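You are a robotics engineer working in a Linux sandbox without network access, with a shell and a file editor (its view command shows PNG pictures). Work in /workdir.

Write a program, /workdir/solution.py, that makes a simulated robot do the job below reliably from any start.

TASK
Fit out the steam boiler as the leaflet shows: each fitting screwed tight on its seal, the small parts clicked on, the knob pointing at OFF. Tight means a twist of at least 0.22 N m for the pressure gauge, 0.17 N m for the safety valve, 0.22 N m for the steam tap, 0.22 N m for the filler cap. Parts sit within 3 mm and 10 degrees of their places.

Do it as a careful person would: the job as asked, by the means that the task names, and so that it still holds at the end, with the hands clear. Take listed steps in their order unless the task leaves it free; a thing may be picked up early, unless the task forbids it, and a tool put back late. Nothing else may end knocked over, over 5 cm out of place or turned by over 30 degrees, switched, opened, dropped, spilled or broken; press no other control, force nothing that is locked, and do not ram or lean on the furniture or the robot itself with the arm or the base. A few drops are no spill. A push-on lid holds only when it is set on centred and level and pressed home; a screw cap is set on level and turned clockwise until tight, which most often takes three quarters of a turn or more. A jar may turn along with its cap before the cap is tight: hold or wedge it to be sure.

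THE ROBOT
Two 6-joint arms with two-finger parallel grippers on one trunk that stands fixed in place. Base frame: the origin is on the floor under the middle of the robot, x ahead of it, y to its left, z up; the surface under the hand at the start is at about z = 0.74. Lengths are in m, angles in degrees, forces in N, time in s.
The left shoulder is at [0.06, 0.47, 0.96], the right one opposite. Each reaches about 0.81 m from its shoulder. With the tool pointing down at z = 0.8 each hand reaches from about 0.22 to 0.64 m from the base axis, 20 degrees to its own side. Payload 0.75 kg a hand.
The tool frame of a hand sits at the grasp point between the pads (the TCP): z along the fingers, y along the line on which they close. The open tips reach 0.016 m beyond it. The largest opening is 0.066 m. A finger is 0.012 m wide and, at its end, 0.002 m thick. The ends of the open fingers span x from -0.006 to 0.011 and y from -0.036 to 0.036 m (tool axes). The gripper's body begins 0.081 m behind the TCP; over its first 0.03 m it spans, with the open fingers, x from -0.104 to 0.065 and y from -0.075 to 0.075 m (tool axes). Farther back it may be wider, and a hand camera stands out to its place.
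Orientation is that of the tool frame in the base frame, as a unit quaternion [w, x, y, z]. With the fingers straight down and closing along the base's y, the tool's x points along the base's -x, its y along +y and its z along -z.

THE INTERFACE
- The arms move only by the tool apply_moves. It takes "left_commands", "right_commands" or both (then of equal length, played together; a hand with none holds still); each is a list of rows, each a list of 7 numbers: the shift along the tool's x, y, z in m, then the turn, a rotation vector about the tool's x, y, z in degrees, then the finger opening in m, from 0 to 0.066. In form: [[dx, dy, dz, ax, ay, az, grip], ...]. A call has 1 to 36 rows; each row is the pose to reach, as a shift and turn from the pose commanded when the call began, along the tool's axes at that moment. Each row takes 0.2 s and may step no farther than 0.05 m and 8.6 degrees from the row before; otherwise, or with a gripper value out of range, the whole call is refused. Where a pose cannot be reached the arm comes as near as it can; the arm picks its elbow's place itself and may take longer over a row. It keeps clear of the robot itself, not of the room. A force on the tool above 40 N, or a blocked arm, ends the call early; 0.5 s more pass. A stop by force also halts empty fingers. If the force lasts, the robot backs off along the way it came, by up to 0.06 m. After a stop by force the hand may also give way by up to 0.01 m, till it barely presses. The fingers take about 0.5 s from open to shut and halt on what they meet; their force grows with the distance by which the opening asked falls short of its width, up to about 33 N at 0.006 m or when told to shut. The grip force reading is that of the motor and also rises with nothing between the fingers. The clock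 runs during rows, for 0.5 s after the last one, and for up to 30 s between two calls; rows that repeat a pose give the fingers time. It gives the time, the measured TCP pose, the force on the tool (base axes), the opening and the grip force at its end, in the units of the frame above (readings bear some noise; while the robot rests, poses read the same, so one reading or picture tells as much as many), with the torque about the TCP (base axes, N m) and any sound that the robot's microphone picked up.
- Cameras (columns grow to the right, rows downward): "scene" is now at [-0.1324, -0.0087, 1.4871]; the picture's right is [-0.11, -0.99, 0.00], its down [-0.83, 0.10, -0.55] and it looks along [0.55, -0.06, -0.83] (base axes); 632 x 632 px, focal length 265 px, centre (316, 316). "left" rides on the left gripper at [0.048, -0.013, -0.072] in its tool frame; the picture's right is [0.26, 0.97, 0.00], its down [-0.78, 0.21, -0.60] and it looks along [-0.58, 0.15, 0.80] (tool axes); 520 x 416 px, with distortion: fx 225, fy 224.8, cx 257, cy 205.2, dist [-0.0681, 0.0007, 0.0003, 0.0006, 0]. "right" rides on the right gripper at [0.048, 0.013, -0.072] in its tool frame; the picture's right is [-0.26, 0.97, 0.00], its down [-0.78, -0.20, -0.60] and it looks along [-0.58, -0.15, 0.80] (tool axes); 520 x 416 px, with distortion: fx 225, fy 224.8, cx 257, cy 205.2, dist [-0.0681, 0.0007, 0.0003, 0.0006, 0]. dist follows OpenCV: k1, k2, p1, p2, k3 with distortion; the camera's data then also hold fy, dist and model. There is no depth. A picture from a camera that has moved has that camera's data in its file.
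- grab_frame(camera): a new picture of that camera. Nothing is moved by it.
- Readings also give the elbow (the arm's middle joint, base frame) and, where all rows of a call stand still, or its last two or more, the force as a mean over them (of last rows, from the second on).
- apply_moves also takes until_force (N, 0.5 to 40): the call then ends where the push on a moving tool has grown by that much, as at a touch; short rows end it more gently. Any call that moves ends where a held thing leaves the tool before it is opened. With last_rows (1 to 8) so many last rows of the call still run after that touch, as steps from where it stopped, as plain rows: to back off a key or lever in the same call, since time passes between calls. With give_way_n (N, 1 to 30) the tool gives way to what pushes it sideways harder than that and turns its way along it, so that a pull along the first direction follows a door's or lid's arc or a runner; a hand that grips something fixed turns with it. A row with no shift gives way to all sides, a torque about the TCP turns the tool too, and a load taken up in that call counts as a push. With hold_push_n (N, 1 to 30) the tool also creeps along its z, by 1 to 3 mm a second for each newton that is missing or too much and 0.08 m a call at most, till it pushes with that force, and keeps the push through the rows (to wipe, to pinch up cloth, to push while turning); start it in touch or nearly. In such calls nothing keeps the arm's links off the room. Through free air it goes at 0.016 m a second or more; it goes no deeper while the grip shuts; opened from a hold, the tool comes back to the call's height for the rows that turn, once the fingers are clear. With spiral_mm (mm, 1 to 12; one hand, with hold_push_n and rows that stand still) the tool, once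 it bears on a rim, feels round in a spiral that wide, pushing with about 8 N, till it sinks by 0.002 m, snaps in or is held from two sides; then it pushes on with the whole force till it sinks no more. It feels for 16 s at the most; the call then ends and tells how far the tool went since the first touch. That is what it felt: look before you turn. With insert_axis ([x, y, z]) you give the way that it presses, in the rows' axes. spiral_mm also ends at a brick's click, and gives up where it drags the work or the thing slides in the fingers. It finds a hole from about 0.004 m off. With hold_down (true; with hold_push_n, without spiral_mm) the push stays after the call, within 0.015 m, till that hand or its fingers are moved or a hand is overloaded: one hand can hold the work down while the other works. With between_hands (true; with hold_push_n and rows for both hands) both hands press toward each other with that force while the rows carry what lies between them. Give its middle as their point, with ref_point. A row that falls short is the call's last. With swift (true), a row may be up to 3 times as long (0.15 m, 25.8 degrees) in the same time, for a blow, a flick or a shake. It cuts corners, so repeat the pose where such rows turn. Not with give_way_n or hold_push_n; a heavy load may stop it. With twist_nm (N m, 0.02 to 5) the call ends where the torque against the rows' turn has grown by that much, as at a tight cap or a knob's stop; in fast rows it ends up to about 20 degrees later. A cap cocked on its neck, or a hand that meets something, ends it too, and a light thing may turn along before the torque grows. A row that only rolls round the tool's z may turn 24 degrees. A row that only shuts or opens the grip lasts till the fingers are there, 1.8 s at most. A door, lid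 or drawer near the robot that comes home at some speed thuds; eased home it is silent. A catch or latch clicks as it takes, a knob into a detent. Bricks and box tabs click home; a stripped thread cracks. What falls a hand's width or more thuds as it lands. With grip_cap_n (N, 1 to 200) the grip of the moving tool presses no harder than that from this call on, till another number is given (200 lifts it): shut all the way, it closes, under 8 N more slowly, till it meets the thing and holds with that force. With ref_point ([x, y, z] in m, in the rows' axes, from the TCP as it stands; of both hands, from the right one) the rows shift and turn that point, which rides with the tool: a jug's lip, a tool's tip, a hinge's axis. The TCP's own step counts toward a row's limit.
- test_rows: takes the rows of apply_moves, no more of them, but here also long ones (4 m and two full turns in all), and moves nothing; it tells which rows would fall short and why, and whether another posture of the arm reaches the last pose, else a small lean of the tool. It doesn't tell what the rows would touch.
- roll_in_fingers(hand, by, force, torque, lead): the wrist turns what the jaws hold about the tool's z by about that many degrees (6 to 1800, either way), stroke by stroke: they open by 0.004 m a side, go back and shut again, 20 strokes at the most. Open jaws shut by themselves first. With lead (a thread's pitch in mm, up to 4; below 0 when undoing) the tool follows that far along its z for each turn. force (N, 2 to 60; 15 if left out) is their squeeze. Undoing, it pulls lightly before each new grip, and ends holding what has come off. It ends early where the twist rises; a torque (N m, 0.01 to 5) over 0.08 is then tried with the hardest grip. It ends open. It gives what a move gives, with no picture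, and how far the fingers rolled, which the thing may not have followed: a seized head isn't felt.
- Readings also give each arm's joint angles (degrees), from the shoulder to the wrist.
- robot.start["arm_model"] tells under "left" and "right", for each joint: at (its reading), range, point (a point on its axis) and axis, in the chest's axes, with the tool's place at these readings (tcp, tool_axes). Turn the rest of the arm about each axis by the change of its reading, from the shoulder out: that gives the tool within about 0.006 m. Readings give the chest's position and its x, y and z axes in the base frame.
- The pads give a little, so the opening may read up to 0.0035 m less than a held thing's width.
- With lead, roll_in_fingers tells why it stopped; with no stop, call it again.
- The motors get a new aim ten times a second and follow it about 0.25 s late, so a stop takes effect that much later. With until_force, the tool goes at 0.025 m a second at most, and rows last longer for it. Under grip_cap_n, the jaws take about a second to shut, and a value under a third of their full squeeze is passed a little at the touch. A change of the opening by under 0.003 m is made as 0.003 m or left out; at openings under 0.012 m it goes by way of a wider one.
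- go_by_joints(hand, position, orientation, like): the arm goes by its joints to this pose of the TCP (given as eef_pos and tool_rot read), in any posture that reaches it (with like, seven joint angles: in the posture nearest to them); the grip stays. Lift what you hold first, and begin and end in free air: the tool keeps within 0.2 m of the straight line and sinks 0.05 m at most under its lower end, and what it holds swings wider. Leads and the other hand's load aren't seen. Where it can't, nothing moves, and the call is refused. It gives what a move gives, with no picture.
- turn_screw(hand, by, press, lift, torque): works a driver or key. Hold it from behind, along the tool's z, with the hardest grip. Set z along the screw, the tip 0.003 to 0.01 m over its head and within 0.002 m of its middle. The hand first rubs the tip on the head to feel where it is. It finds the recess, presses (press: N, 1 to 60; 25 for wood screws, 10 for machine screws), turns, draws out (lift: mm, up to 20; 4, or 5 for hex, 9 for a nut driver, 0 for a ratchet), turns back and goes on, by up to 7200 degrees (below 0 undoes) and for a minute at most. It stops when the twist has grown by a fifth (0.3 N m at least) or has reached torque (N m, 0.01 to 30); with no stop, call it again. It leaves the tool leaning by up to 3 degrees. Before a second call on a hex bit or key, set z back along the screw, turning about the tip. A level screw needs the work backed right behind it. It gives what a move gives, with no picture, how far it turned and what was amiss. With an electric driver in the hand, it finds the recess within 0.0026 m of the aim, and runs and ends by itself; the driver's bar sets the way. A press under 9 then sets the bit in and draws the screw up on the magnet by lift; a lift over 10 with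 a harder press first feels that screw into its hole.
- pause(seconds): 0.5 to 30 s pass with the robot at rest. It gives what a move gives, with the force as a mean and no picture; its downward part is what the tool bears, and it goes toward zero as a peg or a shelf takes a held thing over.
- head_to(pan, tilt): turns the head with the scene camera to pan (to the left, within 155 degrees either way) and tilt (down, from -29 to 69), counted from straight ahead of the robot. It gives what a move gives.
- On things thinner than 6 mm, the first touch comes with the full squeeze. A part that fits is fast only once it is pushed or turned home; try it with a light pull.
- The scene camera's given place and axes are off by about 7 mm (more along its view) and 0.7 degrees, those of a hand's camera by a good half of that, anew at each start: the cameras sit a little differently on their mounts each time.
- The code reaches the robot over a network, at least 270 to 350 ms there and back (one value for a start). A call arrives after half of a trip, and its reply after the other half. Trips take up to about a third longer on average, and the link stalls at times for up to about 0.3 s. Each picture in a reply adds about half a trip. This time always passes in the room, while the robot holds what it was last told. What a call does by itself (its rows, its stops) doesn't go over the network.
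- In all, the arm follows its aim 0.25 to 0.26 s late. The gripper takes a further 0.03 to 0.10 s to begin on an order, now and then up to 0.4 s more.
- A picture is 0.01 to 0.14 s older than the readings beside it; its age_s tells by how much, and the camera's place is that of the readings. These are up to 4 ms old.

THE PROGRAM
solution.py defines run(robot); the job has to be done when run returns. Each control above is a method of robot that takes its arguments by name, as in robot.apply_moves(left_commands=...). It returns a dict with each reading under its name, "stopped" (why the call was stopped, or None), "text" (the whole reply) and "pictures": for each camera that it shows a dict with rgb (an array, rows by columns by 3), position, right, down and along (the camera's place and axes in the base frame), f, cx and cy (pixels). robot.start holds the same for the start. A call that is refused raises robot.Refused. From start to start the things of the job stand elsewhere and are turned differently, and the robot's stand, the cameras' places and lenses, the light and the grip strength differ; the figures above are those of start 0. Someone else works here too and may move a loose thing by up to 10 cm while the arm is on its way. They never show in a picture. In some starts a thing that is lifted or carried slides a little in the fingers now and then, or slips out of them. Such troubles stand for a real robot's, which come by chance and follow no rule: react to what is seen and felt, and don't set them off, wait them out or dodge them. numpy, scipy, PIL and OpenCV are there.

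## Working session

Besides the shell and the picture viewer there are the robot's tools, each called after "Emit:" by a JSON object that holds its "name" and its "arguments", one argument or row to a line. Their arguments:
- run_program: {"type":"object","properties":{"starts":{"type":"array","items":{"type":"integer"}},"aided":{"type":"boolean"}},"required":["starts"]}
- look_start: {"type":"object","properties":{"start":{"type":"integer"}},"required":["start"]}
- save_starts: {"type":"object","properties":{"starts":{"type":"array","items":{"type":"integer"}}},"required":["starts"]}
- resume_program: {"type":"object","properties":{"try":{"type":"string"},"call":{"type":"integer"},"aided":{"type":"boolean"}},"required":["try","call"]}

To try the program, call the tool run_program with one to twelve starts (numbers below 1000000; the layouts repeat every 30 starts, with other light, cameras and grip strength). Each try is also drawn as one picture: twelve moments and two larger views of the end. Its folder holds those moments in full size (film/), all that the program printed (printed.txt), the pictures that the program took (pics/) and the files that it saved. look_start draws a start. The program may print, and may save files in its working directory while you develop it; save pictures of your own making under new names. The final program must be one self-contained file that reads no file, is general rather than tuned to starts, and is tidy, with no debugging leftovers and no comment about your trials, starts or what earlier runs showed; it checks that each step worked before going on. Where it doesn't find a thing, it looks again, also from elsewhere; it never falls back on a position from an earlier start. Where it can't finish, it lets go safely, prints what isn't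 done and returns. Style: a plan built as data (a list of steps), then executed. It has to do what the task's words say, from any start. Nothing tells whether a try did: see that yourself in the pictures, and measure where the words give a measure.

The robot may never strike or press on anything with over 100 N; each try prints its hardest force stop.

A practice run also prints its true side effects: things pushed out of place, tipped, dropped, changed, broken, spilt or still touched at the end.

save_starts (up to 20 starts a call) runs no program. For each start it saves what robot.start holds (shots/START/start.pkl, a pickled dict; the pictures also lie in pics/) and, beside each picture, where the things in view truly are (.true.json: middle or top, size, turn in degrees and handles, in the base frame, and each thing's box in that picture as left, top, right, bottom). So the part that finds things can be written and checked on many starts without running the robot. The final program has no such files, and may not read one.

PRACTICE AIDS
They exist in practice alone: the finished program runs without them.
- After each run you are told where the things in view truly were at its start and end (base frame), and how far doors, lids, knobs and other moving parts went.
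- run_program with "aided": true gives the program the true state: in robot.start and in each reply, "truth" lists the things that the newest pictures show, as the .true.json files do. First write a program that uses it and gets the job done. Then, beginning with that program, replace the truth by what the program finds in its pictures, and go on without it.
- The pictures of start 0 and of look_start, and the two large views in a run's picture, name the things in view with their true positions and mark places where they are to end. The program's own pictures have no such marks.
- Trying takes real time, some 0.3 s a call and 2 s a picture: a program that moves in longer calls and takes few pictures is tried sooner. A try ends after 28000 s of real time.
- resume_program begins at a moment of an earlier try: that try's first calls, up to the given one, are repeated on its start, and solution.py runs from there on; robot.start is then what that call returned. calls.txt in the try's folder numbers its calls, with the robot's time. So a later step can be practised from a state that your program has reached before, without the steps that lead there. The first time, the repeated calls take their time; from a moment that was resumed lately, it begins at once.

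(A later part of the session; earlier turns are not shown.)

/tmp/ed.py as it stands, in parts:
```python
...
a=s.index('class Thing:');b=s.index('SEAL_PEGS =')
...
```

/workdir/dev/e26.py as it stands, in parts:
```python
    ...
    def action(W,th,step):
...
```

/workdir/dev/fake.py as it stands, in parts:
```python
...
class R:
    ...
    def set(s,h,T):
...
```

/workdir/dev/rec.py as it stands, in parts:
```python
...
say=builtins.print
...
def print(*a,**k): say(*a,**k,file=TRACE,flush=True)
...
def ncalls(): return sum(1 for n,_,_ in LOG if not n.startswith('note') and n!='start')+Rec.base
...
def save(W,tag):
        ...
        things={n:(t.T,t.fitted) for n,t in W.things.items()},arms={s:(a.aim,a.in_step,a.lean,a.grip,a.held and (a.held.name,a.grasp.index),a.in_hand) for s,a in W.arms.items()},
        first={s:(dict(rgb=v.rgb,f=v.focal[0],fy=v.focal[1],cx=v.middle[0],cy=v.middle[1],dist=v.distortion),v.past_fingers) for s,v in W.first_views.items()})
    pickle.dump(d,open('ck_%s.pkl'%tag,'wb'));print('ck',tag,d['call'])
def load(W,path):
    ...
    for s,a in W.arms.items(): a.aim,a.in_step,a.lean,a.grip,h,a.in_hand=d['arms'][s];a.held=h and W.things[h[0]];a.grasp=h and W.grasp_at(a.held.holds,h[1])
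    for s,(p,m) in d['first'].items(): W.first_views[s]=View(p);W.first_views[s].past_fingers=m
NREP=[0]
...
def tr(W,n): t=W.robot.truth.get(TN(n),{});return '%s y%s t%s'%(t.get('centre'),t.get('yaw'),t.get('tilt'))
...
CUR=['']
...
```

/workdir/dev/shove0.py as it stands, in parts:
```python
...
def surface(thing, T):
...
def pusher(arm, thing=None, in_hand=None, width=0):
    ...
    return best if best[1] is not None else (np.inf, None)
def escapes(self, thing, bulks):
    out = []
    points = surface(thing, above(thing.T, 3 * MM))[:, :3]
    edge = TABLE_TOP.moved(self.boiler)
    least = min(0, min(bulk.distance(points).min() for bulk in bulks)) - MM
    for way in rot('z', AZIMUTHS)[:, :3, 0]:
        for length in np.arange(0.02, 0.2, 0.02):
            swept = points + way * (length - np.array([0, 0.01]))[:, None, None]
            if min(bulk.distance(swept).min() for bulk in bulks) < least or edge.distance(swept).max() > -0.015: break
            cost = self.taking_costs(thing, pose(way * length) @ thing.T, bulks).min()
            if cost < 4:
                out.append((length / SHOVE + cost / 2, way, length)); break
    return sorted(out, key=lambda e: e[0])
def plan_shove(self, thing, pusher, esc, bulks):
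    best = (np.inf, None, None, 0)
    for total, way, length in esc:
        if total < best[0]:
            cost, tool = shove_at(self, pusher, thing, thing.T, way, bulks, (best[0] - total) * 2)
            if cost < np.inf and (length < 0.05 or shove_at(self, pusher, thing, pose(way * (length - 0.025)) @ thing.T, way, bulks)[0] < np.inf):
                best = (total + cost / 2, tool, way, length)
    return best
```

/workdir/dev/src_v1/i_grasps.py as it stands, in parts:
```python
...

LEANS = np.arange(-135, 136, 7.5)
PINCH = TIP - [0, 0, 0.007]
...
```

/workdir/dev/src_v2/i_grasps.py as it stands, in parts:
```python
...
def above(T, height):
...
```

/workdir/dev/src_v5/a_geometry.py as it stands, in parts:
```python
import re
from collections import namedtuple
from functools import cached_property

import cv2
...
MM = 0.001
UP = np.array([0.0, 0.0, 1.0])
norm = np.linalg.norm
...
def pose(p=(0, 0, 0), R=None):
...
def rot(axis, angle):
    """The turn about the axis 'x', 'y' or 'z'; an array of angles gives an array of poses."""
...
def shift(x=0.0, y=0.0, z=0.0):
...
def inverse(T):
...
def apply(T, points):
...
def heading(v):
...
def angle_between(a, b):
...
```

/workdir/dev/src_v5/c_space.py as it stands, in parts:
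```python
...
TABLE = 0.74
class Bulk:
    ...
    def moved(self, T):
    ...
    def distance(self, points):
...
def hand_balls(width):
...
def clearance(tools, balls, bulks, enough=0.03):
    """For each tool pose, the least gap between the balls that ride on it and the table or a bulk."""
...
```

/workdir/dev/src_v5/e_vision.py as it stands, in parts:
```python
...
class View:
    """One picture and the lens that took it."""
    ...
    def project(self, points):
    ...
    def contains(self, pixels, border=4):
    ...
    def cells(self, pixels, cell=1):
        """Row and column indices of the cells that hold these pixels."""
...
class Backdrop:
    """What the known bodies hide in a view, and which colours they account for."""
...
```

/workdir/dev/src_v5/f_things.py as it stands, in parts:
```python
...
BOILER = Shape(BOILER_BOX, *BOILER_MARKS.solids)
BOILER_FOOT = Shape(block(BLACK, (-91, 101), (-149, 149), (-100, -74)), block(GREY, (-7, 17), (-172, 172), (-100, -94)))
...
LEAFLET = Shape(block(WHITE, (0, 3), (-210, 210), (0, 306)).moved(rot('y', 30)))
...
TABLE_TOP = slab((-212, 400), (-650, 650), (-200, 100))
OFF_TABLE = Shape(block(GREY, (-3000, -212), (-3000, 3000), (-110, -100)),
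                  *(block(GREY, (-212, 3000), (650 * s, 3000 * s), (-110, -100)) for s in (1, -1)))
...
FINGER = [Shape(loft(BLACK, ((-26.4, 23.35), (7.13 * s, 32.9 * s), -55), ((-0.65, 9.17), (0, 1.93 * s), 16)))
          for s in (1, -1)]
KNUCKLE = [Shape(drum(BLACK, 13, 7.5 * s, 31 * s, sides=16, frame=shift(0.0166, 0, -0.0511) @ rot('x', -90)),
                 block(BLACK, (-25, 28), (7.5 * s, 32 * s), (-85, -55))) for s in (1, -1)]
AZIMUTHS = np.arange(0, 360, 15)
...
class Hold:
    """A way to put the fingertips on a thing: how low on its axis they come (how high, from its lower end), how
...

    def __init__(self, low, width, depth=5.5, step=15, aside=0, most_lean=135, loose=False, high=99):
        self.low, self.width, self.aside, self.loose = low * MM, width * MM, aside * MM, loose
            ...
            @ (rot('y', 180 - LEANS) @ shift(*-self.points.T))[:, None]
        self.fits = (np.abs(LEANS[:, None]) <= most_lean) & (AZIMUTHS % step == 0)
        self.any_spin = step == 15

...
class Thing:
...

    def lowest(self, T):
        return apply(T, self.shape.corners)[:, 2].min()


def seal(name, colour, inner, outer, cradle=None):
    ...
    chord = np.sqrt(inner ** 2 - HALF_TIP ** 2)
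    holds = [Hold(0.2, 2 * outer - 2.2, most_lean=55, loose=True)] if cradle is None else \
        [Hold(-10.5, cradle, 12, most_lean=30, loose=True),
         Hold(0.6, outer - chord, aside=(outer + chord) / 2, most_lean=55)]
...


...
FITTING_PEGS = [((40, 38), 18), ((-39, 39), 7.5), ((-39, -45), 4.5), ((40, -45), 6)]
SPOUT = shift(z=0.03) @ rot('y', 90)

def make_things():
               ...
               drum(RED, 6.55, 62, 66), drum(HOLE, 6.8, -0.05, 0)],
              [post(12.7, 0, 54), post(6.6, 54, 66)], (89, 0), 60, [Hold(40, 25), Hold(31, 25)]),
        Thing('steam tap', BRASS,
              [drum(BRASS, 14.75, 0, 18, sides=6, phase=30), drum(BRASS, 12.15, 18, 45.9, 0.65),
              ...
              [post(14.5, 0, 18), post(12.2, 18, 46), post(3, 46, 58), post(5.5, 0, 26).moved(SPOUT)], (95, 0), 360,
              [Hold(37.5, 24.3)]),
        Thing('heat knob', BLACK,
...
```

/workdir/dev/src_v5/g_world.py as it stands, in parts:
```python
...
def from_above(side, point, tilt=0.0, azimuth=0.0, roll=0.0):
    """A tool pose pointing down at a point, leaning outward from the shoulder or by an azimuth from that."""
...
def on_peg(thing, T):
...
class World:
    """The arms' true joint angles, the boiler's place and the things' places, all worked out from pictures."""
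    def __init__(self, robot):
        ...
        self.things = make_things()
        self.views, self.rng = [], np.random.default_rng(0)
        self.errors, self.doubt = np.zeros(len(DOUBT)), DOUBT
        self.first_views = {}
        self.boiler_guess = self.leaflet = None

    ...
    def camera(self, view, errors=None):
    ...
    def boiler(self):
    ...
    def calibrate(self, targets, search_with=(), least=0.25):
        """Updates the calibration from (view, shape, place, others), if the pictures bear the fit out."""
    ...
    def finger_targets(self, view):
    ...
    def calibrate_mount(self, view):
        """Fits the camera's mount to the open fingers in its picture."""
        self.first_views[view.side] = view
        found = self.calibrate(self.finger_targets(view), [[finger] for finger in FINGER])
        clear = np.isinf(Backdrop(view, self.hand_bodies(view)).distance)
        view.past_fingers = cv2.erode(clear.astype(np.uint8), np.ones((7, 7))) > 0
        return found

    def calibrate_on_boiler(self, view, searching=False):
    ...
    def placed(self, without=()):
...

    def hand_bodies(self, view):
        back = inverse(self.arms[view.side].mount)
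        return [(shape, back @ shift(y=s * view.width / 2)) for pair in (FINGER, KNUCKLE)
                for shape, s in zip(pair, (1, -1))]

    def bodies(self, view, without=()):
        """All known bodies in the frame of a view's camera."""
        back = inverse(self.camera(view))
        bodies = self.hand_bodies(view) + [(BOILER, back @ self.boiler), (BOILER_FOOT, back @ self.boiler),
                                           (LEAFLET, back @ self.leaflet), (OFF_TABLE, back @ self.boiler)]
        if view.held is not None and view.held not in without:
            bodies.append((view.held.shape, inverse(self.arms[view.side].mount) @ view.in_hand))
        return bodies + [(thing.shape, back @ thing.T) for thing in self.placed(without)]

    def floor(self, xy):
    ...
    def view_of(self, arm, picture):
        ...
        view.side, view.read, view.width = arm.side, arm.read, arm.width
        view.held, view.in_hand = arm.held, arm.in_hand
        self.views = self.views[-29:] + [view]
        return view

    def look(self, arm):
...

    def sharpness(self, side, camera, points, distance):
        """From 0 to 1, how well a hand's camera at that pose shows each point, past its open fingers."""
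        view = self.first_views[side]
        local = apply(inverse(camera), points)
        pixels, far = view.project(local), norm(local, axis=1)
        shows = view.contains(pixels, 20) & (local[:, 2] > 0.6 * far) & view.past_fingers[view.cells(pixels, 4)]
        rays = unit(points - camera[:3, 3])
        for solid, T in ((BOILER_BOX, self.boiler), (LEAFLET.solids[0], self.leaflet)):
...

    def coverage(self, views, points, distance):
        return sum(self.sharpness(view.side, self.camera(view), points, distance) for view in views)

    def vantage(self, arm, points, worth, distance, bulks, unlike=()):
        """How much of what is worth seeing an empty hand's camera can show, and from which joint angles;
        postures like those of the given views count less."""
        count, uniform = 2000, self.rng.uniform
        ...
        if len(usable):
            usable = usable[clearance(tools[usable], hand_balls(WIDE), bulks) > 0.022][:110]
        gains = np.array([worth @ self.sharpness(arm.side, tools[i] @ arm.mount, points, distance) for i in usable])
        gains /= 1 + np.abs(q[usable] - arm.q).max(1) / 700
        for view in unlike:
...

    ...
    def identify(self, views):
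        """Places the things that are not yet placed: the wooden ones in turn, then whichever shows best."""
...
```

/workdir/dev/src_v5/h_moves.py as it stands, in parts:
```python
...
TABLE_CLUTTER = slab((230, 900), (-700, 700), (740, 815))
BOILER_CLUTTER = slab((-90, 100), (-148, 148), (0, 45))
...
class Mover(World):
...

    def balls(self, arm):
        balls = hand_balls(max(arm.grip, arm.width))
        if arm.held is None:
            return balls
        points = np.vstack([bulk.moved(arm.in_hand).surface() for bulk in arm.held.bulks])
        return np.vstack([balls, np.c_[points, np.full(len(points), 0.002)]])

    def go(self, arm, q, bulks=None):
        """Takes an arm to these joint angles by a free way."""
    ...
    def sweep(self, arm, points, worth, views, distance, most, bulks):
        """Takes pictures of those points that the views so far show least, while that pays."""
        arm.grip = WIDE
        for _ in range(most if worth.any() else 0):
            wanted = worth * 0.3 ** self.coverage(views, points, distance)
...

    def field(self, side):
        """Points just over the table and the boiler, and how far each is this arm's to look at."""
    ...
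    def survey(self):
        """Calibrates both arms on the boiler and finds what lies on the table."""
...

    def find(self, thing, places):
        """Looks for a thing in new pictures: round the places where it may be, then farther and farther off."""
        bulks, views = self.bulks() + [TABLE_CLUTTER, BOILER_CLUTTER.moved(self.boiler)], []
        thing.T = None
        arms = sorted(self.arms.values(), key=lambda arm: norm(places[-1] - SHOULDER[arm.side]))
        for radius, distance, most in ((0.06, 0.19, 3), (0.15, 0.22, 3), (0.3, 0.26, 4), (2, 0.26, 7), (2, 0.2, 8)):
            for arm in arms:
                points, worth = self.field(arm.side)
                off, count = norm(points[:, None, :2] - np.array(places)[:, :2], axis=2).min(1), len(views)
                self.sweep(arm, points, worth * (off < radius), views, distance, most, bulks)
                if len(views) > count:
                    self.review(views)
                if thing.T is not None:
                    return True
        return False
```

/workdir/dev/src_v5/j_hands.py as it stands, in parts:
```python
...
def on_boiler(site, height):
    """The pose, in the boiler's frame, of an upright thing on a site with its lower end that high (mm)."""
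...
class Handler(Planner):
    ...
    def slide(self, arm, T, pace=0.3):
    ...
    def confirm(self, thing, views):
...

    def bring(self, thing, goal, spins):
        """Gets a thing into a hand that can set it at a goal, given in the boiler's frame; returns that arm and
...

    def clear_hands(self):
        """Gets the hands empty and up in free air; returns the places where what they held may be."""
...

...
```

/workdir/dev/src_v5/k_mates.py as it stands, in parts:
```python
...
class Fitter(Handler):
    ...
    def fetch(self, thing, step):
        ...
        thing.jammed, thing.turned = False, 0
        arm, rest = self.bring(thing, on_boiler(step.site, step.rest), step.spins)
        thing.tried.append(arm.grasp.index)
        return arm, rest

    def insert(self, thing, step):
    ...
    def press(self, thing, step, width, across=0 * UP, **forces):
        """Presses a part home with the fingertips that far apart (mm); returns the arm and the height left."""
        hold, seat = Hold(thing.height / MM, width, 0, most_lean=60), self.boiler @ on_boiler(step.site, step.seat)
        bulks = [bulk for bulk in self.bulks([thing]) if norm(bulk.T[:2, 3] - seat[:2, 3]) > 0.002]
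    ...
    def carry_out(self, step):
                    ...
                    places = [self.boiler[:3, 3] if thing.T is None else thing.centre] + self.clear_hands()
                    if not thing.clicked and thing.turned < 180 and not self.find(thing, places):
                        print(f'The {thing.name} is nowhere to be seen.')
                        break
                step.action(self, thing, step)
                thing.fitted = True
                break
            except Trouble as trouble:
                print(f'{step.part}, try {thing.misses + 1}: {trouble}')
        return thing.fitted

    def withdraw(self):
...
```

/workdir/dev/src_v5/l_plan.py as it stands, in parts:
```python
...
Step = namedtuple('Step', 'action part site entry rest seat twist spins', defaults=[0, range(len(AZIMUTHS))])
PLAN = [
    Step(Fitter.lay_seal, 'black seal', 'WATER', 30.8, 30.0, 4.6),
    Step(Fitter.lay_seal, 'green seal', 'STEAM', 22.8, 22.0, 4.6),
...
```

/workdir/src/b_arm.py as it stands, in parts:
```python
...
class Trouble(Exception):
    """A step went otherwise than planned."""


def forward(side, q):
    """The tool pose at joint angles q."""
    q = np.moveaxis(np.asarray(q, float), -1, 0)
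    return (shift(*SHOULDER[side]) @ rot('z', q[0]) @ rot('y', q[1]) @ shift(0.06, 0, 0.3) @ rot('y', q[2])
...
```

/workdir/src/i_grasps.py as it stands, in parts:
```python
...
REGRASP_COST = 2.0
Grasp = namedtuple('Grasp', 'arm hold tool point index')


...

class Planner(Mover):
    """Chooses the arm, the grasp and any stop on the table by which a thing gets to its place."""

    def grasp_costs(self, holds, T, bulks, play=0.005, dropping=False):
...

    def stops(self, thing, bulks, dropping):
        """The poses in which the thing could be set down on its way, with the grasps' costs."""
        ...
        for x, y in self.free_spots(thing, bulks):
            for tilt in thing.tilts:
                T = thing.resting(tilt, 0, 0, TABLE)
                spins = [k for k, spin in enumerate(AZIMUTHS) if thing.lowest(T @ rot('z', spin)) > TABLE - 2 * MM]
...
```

```bash
cd /workdir/dev && grep -n "self.views\|first_views\|past_fingers\|\.views" ../src/*.py rec.py | cut -c1-170; python3 - <<'E'
from sub import sub
# holds
sub('f',"LEANS = np.arange(-135, 136, 7.5)","LEANS = np.arange(-142.5, 143, 7.5)")
sub('f',"aside=0, most_lean=135, loose=False, high=99):","aside=0, leans=(0, 135), loose=False, high=99):")
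sub('f',"self.fits = (np.abs(LEANS[:, None]) <= most_lean) & (AZIMUTHS % step == 0)","self.fits = (np.abs(LEANS) == np.clip(np.abs(LEANS), *leans))[:, None] & (AZIMUTHS % step == 0)")
sub('f',"most_lean=55","leans=(0, 55)",0);sub('f',"most_lean=30","leans=(0, 30)");sub('k',"most_lean=60","leans=(0, 60)")
sub('f',"[Hold(40, 25), Hold(31, 25)]),","\n              [Hold(40, 25), Hold(31, 25), Hold(1, 24.5, leans=(135, 150), high=11)]),")
sub('f',"(89, 0), 60, \n","(89, 0), 60,\n")
sub('f',"[Hold(37.5, 24.3)]),","[Hold(37.5, 24.3), Hold(1, 27.5, leans=(135, 150), high=11)]),")
sub('f','''    def lowest(self, T):
''','''    def surface(self, T):
        """Points on its outside at pose T, as balls of no size."""
        points = np.vstack([bulk.moved(T).surface() for bulk in self.bulks])
        return np.c_[points, np.zeros(len(points))]

    def lowest(self, T):
''')
sub('h','''        balls = hand_balls(max(arm.grip, arm.width))
        if arm.held is None:
            return balls
        points = np.vstack([bulk.moved(arm.in_hand).surface() for bulk in arm.held.bulks])
        return np.vstack([balls, np.c_[points, np.full(len(points), 0.002)]])
''','''        balls = hand_balls(max(arm.grip, arm.width))
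        return balls if arm.held is None else np.vstack([balls, arm.held.surface(arm.in_hand) + [0, 0, 0, 0.002]])
''')
# windows
sub('g',"        self.views, self.rng = [], np.random.default_rng(0)\n","        self.rng = np.random.default_rng(0)\n")
sub('g',"        self.first_views = {}\n","        self.first_views, self.last_views = {}, {}\n")
sub('g','''        self.first_views[view.side] = view
        found = self.calibrate(self.finger_targets(view), [[finger] for finger in FINGER])
        clear = np.isinf(Backdrop(view, self.hand_bodies(view)).distance)
        view.past_fingers = cv2.erode(clear.astype(np.uint8), np.ones((7, 7))) > 0
        return found
''','''        self.first_views[view.side] = view
        self.calibrate(self.finger_targets(view), [[finger] for finger in FINGER])
''')
sub('g','''    def hand_bodies(self, view):
        back = inverse(self.arms[view.side].mount)
        return [(shape, back @ shift(y=s * view.width / 2)) for pair in (FINGER, KNUCKLE)
                for shape, s in zip(pair, (1, -1))]
''','''    def hand_bodies(self, view, without=()):
        back = inverse(self.arms[view.side].mount)
        load = [] if view.held is None or view.held in without else [(view.held.shape, back @ view.in_hand)]
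        return [(shape, back @ shift(y=s * view.width / 2)) for pair in (FINGER, KNUCKLE)
                for shape, s in zip(pair, (1, -1))] + load
''')
sub('g','''        bodies = self.hand_bodies(view) + [(BOILER, back @ self.boiler), (BOILER_FOOT, back @ self.boiler),
                                           (LEAFLET, back @ self.leaflet), (OFF_TABLE, back @ self.boiler)]
        if view.held is not None and view.held not in without:
            bodies.append((view.held.shape, inverse(self.arms[view.side].mount) @ view.in_hand))
        return bodies + [(thing.shape, back @ thing.T) for thing in self.placed(without)]
''','''        standing = [(shape, self.boiler) for shape in (BOILER, BOILER_FOOT, OFF_TABLE)] + [(LEAFLET, self.leaflet)]
        standing += [(thing.shape, thing.T) for thing in self.placed(without)]
        return self.hand_bodies(view, without) + [(shape, back @ T) for shape, T in standing]
''')
sub('g','''        view.held, view.in_hand = arm.held, arm.in_hand
        self.views = self.views[-29:] + [view]
''','''        view.held, view.in_hand, view.window = arm.held, arm.in_hand, None
        self.last_views[arm.side] = view
''')
sub('g','''    def sharpness(self, side, camera, points, distance):
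        """From 0 to 1, how well a hand's camera at that pose shows each point, past its open fingers."""
        view = self.first_views[side]
        local = apply(inverse(camera), points)
        pixels, far = view.project(local), norm(local, axis=1)
        shows = view.contains(pixels, 20) & (local[:, 2] > 0.6 * far) & view.past_fingers[view.cells(pixels, 4)]
''','''    def sharpness(self, view, camera, points, distance):
        """From 0 to 1, how well a view from that pose would show each point, past the open or loaded fingers."""
        view = self.first_views[view.side] if view.held is None else view
        if view.window is None:
            clear = np.isinf(Backdrop(view, self.hand_bodies(view)).distance)
            view.window = cv2.erode(clear.astype(np.uint8), np.ones((7, 7) if view.held is None else (3, 3))) > 0
        local = apply(inverse(camera), points)
        pixels, far = view.project(local), norm(local, axis=1)
        shows = view.contains(pixels, 20) & (local[:, 2] > 0.6 * far) & view.window[view.cells(pixels, 4)]
''')
sub('g',"self.sharpness(view.side, self.camera(view)","self.sharpness(view, self.camera(view)")
sub('g','''    def vantage(self, arm, points, worth, distance, bulks, unlike=()):
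        """How much of what is worth seeing an empty hand's camera can show, and from which joint angles;
''','''    def balls(self, arm):
        balls = hand_balls(max(arm.grip, arm.width))
        return balls if arm.held is None else np.vstack([balls, arm.held.surface(arm.in_hand) + [0, 0, 0, 0.002]])

    def vantage(self, arm, points, worth, distance, bulks, unlike=()):
        """How much of what is worth seeing a hand's camera can show, and from which joint angles;
''')
sub('h','''    def balls(self, arm):
        balls = hand_balls(max(arm.grip, arm.width))
        return balls if arm.held is None else np.vstack([balls, arm.held.surface(arm.in_hand) + [0, 0, 0, 0.002]])

''','')
sub('g','''hand_balls(WIDE), bulks) > 0.022][:110]
        gains = np.array([worth @ self.sharpness(arm.side, tools[i] @ arm.mount, points, distance) for i in usable])
''','''self.balls(arm), bulks) > 0.022][:110]
        like = (self.first_views if arm.held is None else self.last_views)[arm.side]
        gains = np.array([worth @ self.sharpness(like, tools[i] @ arm.mount, points, distance) for i in usable])
''')
sub('h',"        arm.grip = WIDE\n        for _ in range(most","        arm.grip = WIDE if arm.held is None else arm.grip\n        for _ in range(most")
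sub('h','''    def find(self, thing, places):
        """Looks for a thing in new pictures: round the places where it may be, then farther and farther off."""
        bulks, views = self.bulks() + [TABLE_CLUTTER, BOILER_CLUTTER.moved(self.boiler)], []
        thing.T = None
        arms =''','''    def find(self, thing, places, views=()):
        """Looks for a thing in the given views, then in new ones: round the places where it may be, and farther and
        farther off."""
        bulks, views = self.bulks() + [TABLE_CLUTTER, BOILER_CLUTTER.moved(self.boiler)], list(views)
        thing.T = None
        if views:
            self.identify(views)
        arms =''')
sub('h','''            for arm in arms:
                points, worth = self.field(arm.side)
                off, count''','''            for arm in arms:
                if thing.T is not None:
                    return
                points, worth = self.field(arm.side)
                off, count''')
sub('h','''                if thing.T is not None:
                    return True
        return False
''','''        if thing.T is None:
            raise Hopeless(f'the {thing.name} is nowhere to be seen')
''')
sub('b','''    """A step went otherwise than planned."""
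''','''    """A step went otherwise than planned."""


class Hopeless(Trouble):
    """A trouble that another try would not mend."""
''')
# planner
sub('i','''Grasp = namedtuple('Grasp', 'arm hold tool point index')
''','''TAKEABLE = 4.0
SHOVE = 0.035
ATTITUDES = np.array([(tilt, azimuth, roll) for tilt in range(0, 66, 8) for roll in range(0, 360, 20)
                      for azimuth in range(-60, 61, 15 if tilt else 360)], float).T
Grasp = namedtuple('Grasp', 'arm hold tool point index')
Pusher = namedtuple('Pusher', 'arm width end load')
Shove = namedtuple('Shove', 'cost pusher tool way', defaults=[None] * 3)
''')
sub('i','''class Planner(Mover):
    """Chooses the arm, the grasp and any stop on the table by which a thing gets to its place."""
''','''def pusher(arm, rake=None, in_hand=None):
    """A hand's shut fingertips, or the top end of a part that it holds by the foot."""
    if rake is None:
        return Pusher(arm, 0, TIP - 4 * MM * UP, hand_balls(0)[:12])
    return Pusher(arm, rake.holds[-1].width, apply(in_hand, (rake.height - 3 * MM) * UP), rake.surface(in_hand))


class Planner(Mover):
    """Chooses the arm, the grasp, and any shove or stop on the table by which a thing gets to its place."""
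''')
sub('i','''    def stops(self, thing, bulks, dropping):''','''    def stops(self, thing, bulks, dropping, tilts=None):''')
sub('i',"            for tilt in thing.tilts:\n","            for tilt in tilts or thing.tilts:\n")
open('../src/i_grasps.py','a').write('''
    def escapes(self, thing, bulks):
        """The straight ways along which a thing could slide to where it can be taken: cost, direction and length."""
        points, edge, found = thing.surface(above(thing.T, 3 * MM))[:, :3], TABLE_TOP.moved(self.boiler), []
        least = min(0, *(bulk.distance(points).min() for bulk in bulks)) - MM
        for way in rot('z', AZIMUTHS)[:, :3, 0]:
            for length in np.arange(0.02, 0.2, 0.02):
                swept = points + way * np.array([length, length - 0.01])[:, None, None]
                if min(bulk.distance(swept).min() for bulk in bulks) < least or edge.distance(swept).max() > -0.015:
                    break
                cost = self.taking_costs(thing, pose(way * length) @ thing.T, bulks).min()
                if cost < TAKEABLE - 0.4:
                    found.append((length / SHOVE + cost / 2, way, length))
                    break
        return sorted(found, key=lambda escape: escape[0])

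    def shove_at(self, pusher, thing, T, way, bulks, bound=np.inf):
        """The easiest shove along a way for a thing at pose T: low down and with room to spare, if that can be."""
        own, heights = [bulk.moved(T) for bulk in thing.bulks], thing.surface(T)[:, 2]
        moves, balls = np.array(DESCENT + [pose(way * SHOVE)]), np.vstack([pusher.load, hand_balls(pusher.width)])
        best = Shove(bound)
        for rise in np.arange(0, max(np.ptp(heights) - 0.014, MM), 0.005):
            line = np.r_[apply(T, thing.shape.centre)[:2], heights.min() + 0.011 + rise] - np.outer(range(80), way * MM)
            room = np.min([bulk.distance(line + lift * UP) for bulk in own for lift in (0, 0.01, 0.02)], 0)
            for standoff, handicap in ((0.018, 70 * rise), (0.012, 70 * rise + 0.5)):
                if handicap > best.cost or room[0] > -3 * MM:
                    break
                tools = from_above(pusher.arm.side, line[np.argmax(room > standoff)], *ATTITUDES) @ pose(-pusher.end)
                costs = awkwardness(pusher.arm, tools, pusher.width, bulks, moves) + handicap
                for i in np.argsort(costs)[:min(60, np.sum(costs < best.cost))]:
                    path = moves @ tools[i]
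                    if min(clearance(path[:-1], balls, own).min(), clearance(path, pusher.load, bulks).min()) > 2 * MM:
                        best = Shove(costs[i], pusher, tools[i], way)
                        break
        return best if best.pusher else Shove(np.inf)

    def plan_shove(self, pusher, thing, escapes, bulks):
        """The first shove along the cheapest escape that this pusher can see through."""
        best = Shove(np.inf)
        for cost, way, length in escapes:
            first = self.shove_at(pusher, thing, thing.T, way, bulks, 2 * (best.cost - cost))
            last = pose(way * (length - 0.025)) @ thing.T
            if first.pusher and (length < 0.05 or self.shove_at(pusher, thing, last, way, bulks).pusher):
                best = first._replace(cost=cost + first.cost / 2)
        return best

    def rake_costs(self, rake, thing, escapes, bulks):
        """For each grasp on the rake, the cost of shoving the thing clear with it."""
        hold, costs = rake.holds[-1], np.full((2, len(rake.holds), len(LEANS), len(AZIMUTHS)), np.inf, np.float32)
        for i, arm in enumerate(self.arms.values()):
            for lean in np.flatnonzero(hold.fits.any(1)):
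                costs[i, -1, lean] = self.plan_shove(pusher(arm, rake, inverse(hold.tools[lean, 0])), thing, escapes, bulks).cost
        return costs - min(costs.min(), 99)
''')
s=open('../src/j_hands.py').read();a=s.index('    def bring(self, thing, goal, spins):');b=s.index('    def clear_hands(self):')
s=s[:a]+'''    def bring(self, thing, goals):
        """Gets a thing into a hand that suits one of the goals, which are poses with the costs of the grasps there;
        returns that arm and that pose."""
        self.dislodge(thing)
        for _ in range(5):
            cost, grasp, place, final = self.plan_transfer(thing, goals, self.bulks([thing]))
            self.report_plan(thing, cost, grasp, place, final)
            if np.isinf(cost):
                raise Trouble(f'no hand can bring the {thing.name} to its place')
            self.take(thing, grasp)
            if final:
                return grasp.arm, place
            self.set_down(grasp.arm, place)
        raise Trouble(f'the {thing.name} does not come to lie well')

    def move_aside(self, thing):
        self.dislodge(thing)
        self.set_down(*self.bring(thing, self.stops(thing, self.bulks(), True, thing.tilts[:1])))

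    def takeable(self, thing):
        return thing.T is not None and not thing.fitted \\
            and self.taking_costs(thing, thing.T, self.bulks([thing])).min() < TAKEABLE

    def shove(self, thing, shove):
        arm, planned, end = shove.pusher.arm, thing.centre, shove.pusher.end
        arm.grip = 0
        self.go(arm, arm.joints_for(above(shove.tool, HOVER)))
        view = self.look(arm)
        if arm.held is not None:
            self.check_hand(arm, view)
            end = pusher(arm, arm.held, arm.in_hand).end
        with suppress(Trouble):  # the pusher may hide the thing
            self.confirm(thing, [view])
        start = pose((thing.centre - planned) * [1, 1, 0]) @ shove.tool @ pose(shove.pusher.end - end)
        self.slide(arm, above(start, 0.015), 0.1)
        arm.sink(start, end)
        self.report_shove(thing, shove, start, end)
        self.slide(arm, pose(shove.way * SHOVE) @ start, 0.05)
        self.report_shove(thing, shove, pose(shove.way * SHOVE) @ start, end)
        self.slide(arm, pose(shove.way * (SHOVE - 0.01) + UP * HOVER) @ start, 0.15)
        self.find(thing, [thing.centre + shove.way * (SHOVE - 0.01)], [self.look(arm)])

    def dislodge(self, thing):
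        """Shoves a thing that no hand can take till one can: with the fingertips, or else with a long part as a rake.
        Parts that are in the way of that are moved aside."""
        shoves = 0
        while not self.takeable(thing):
            bulks, shoves = self.bulks([thing]), shoves + 1
            escapes = self.escapes(thing, bulks)
            shove = min((self.plan_shove(pusher(arm, arm.held, arm.in_hand), thing, escapes, bulks)
                         for arm in self.arms.values()), key=lambda shove: shove.cost)
            self.report_escape(thing, escapes, shove)
            if shove.pusher and shoves < 16:
                self.shove(thing, shove)
            elif self.taking_costs(thing, thing.T, bulks).min() < np.inf:
                break
            elif shoves >= 16 or not self.get_help(thing, escapes):
                raise Trouble(f'no hand can get at the {thing.name}')
        if shoves:
            self.clear_hands()

    def get_help(self, thing, escapes):
        """Takes a rake with which the thing can be shoved, or else moves its nearest neighbour aside."""
        self.clear_hands()
        for rake in (self.things[name] for name in RAKES):
            if self.takeable(rake):
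                goals = [(rake.T, self.rake_costs(rake, thing, escapes, self.bulks([thing, rake])))]
                if self.plan_transfer(rake, goals, self.bulks([rake]))[0] < np.inf:
                    return self.bring(rake, goals)
        for other in sorted(self.placed([thing]), key=lambda other: norm(other.centre - thing.centre)):
            if norm(other.centre - thing.centre) < 0.2 and other.holds and not on_peg(other, other.T) and self.takeable(other):
                self.move_aside(other)
                return True
        return False

'''+s[b:]
open('../src/j_hands.py','w').write(s)
sub('b' if 0 else 'a',"from collections import namedtuple\n","from collections import namedtuple\nfrom contextlib import suppress\n")
sub('f',"SPOUT = shift","RAKES = ('safety valve', 'steam tap')  # their last hold is the one for raking\nSPOUT = shift")
sub('k','''        arm, rest = self.bring(thing, on_boiler(step.site, step.rest), step.spins)
        thing.tried.append(arm.grasp.index)
        return arm, rest
''','''        goal = self.boiler @ on_boiler(step.site, step.rest)
        arm, rest = self.bring(thing, self.by_spin(thing, goal, step.spins, self.bulks([thing])))
        thing.tried.append(arm.grasp.index)
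        return arm, inverse(self.boiler) @ rest

    def lay_ready(self, thing, step):
        """Moves a part into the open if no hand could take it once the parts before it are on the boiler."""
        before = {self.things[other.part]: self.boiler @ on_boiler(other.site, other.seat)
                  for other in FITTING[:[other.part for other in FITTING].index(step.part)]}
        bulks = self.bulks([thing, *before]) + [bulk.moved(T) for other, T in before.items() for bulk in other.bulks]
        if self.taking_costs(thing, thing.T, bulks).min() > TAKEABLE - 0.4:
            self.move_aside(thing)
''')
sub('k','''                    if not thing.clicked and thing.turned < 180 and not self.find(thing, places):
                        print(f'The {thing.name} is nowhere to be seen.')
                        break
                step.action(self, thing, step)
                thing.fitted = True
                break
            except Trouble as trouble:
                print(f'{step.part}, try {thing.misses + 1}: {trouble}')
        return thing.fitted
''','''                    if not thing.clicked and thing.turned < 180:
                        self.find(thing, places)
                step.action(self, thing, step)
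                thing.fitted = step.action is not Fitter.lay_ready
                return True
            except Trouble as trouble:
                print(f'{step.part}, try {thing.misses + 1}: {trouble}')
                if isinstance(trouble, Hopeless):
                    break
        return False
''')
sub('l',"PLAN = [\n","FITTING = [\n")
open('../src/l_plan.py','a').write('''PLAN = [step._replace(action=Fitter.lay_ready) for step in FITTING[6:] + FITTING[4:6]] + FITTING
''')
sub('rec.py',"dist=v.distortion),v.past_fingers)","dist=v.distortion),None)")
sub('rec.py',"W.first_views[s]=View(p);W.first_views[s].past_fingers=m","v=W.first_views[s]=View(p);v.side,v.width,v.held,v.window=s,WIDE,None,None")
open('rec.py','a').write('''def _shove(W,th,sh,T,end): a=sh.pusher.arm;print('   shove c%d err'%ncalls(),(-a.error(T,end)*[1e3,1e3,1e3,1,1,1]).round(1),'q',a.q.round(0),'F',a.force.round(0),'w%.1f'%(a.width*1e3))
def _escape(W,th,esc,sh): print('  escape',th.name,'c%d t%.0f'%(ncalls(),W.robot.time),(apply(th.T,th.shape.centre)*1e3).round(),'tilt %.0f'%angle_between(th.T[:3,2],UP),tr(W,th.name),'n%d'%len(esc),sh.pusher and '%.1f %s %s way %.0f h%.0f'%(sh.cost,sh.pusher.arm.side,'rake' if sh.pusher.width else 'tips',heading(sh.way),(apply(sh.tool,sh.pusher.end)[2]-TABLE)*1e3))
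World.report_shove,World.report_escape=_shove,_escape
''')
E
cat > hlp.py <<'E'
def fresh(robot,ck=None):
    W=Fitter(robot)
    if ck: load(W,ck)
    else: W.survey();save(W,'survey');print('missing',[n for n,t in W.things.items() if t.T is None])
    return W
def held(W): return W.arms['left' if W.arms['left'].held else 'right']
def simple(W,names=None,stop=False,limit=3800,plan=None):
    out=[];broken=set()
    for step in plan or PLAN:
        ready=step.action is Fitter.lay_ready;tag=('ready ' if ready else '')+step.part
        if (names is None or step.part in names) and not W.things[step.part].fitted and W.robot.time<limit and step.site not in broken:
            c=ncalls();print('==',tag,'t%.0f c%d'%(W.robot.time,c));CUR[0]=step.part
            try:
                ok=W.carry_out(step)
                if ok and ncalls()>c: save(W,tag.replace(' ','_'))
                if not ok: print('FAILED',tag);W.withdraw()
            except Exception: print(traceback.format_exc());ok=False;out.append('EXC')
            if not ok: broken.add(step.site)
            if not ok or W.things[step.part].misses or ready and ncalls()>c: out.append('%s %s'%(tag,'FAILED' if not ok else '+%d'%W.things[step.part].misses))
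            if stop and not ok: break
    W.withdraw();s='END t%.0f cpu %.0f c%d %s'%(W.robot.time,time.process_time(),ncalls(),'; '.join(out));say(s);print(s)
NAMES=[s.part for s in FITTING]
E
cat fake.py | head -40
```

```text
../src/g_world.py:33:        self.views, self.rng = [], np.random.default_rng(0)
../src/g_world.py:35:        self.first_views = {}
../src/g_world.py:94:        self.first_views[view.side] = view
../src/g_world.py:97:        view.past_fingers = cv2.erode(clear.astype(np.uint8), np.ones((7, 7))) > 0
../src/g_world.py:175:        self.views = self.views[-29:] + [view]
../src/g_world.py:183:        view = self.first_views[side]
../src/g_world.py:186:        shows = view.contains(pixels, 20) & (local[:, 2] > 0.6 * far) & view.past_fingers[view.cells(pixels, 4)]
rec.py:41:        first={s:(dict(rgb=v.rgb,f=v.focal[0],fy=v.focal[1],cx=v.middle[0],cy=v.middle[1],dist=v.distortion),v.past_fingers) for s,v in W.first_views.items()})
rec.py:48:    for s,(p,m) in d['first'].items(): W.first_views[s]=View(p);W.first_views[s].past_fingers=m
# dry run with an ideal robot
import sys,pickle,json,numpy as np,time
sys.path.insert(0,'/workdir');import solution as S
class R:
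    class Refused(Exception): pass
    def __init__(s,n):
        s.start=pickle.load(open(f'/workdir/shots/{n}/start.pkl','rb'));s.o=dict(s.start);s.t=0;s.n=0;s.p=0
        s.start['truth']=sum((json.load(open(f'/workdir/shots/{n}/pics/000_{c}.true.json'))['things'] for c in('scene','left','right')),[])
    def set(s,h,T):
        x,y,z,w=S.Rotation.from_matrix(T[:3,:3]).as_quat();s.o[h+'_eef_pos']=T[:3,3];s.o[h+'_tool_rot']=[w,x,y,z];s.o.update(stopped=None,time=s.t);s.n+=1;return dict(s.o)
    def get(s,h): w,x,y,z=s.o[h+'_tool_rot'];return S.pose(s.o[h+'_eef_pos'],S.Rotation.from_quat([x,y,z,w]).as_matrix())
    def go_by_joints(s,hand,position,orientation,like): w,x,y,z=orientation;return s.set(hand,S.pose(position,S.Rotation.from_quat([x,y,z,w]).as_matrix()))
    def apply_moves(s,**k):
        for h in S.SIDES:
            if h+'_commands' in k:
                r=np.array(k[h+'_commands']);d=np.diff(np.vstack([np.zeros(7),r]),axis=0);assert np.linalg.norm(d[:,:3],axis=1).max()<0.05;s.t+=len(r)*.2+.9
                if np.linalg.norm(d[:,3:6],axis=1).max()>8.6: print('rotvec step',np.linalg.norm(d[:,3:6],axis=1).max())
                o=s.set(h,s.get(h)@S.pose(r[-1,:3],S.turn(r[-1,3:6])))
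        return o
    def grab_frame(s,camera): s.p+=1;return {'text':'','pictures':{}}
r=R(int(sys.argv[1]));t=time.time();S.main(S.Rec(r));print('sim',r.t,'calls',r.n,'pics',r.p,'cpu',time.time()-t)
```

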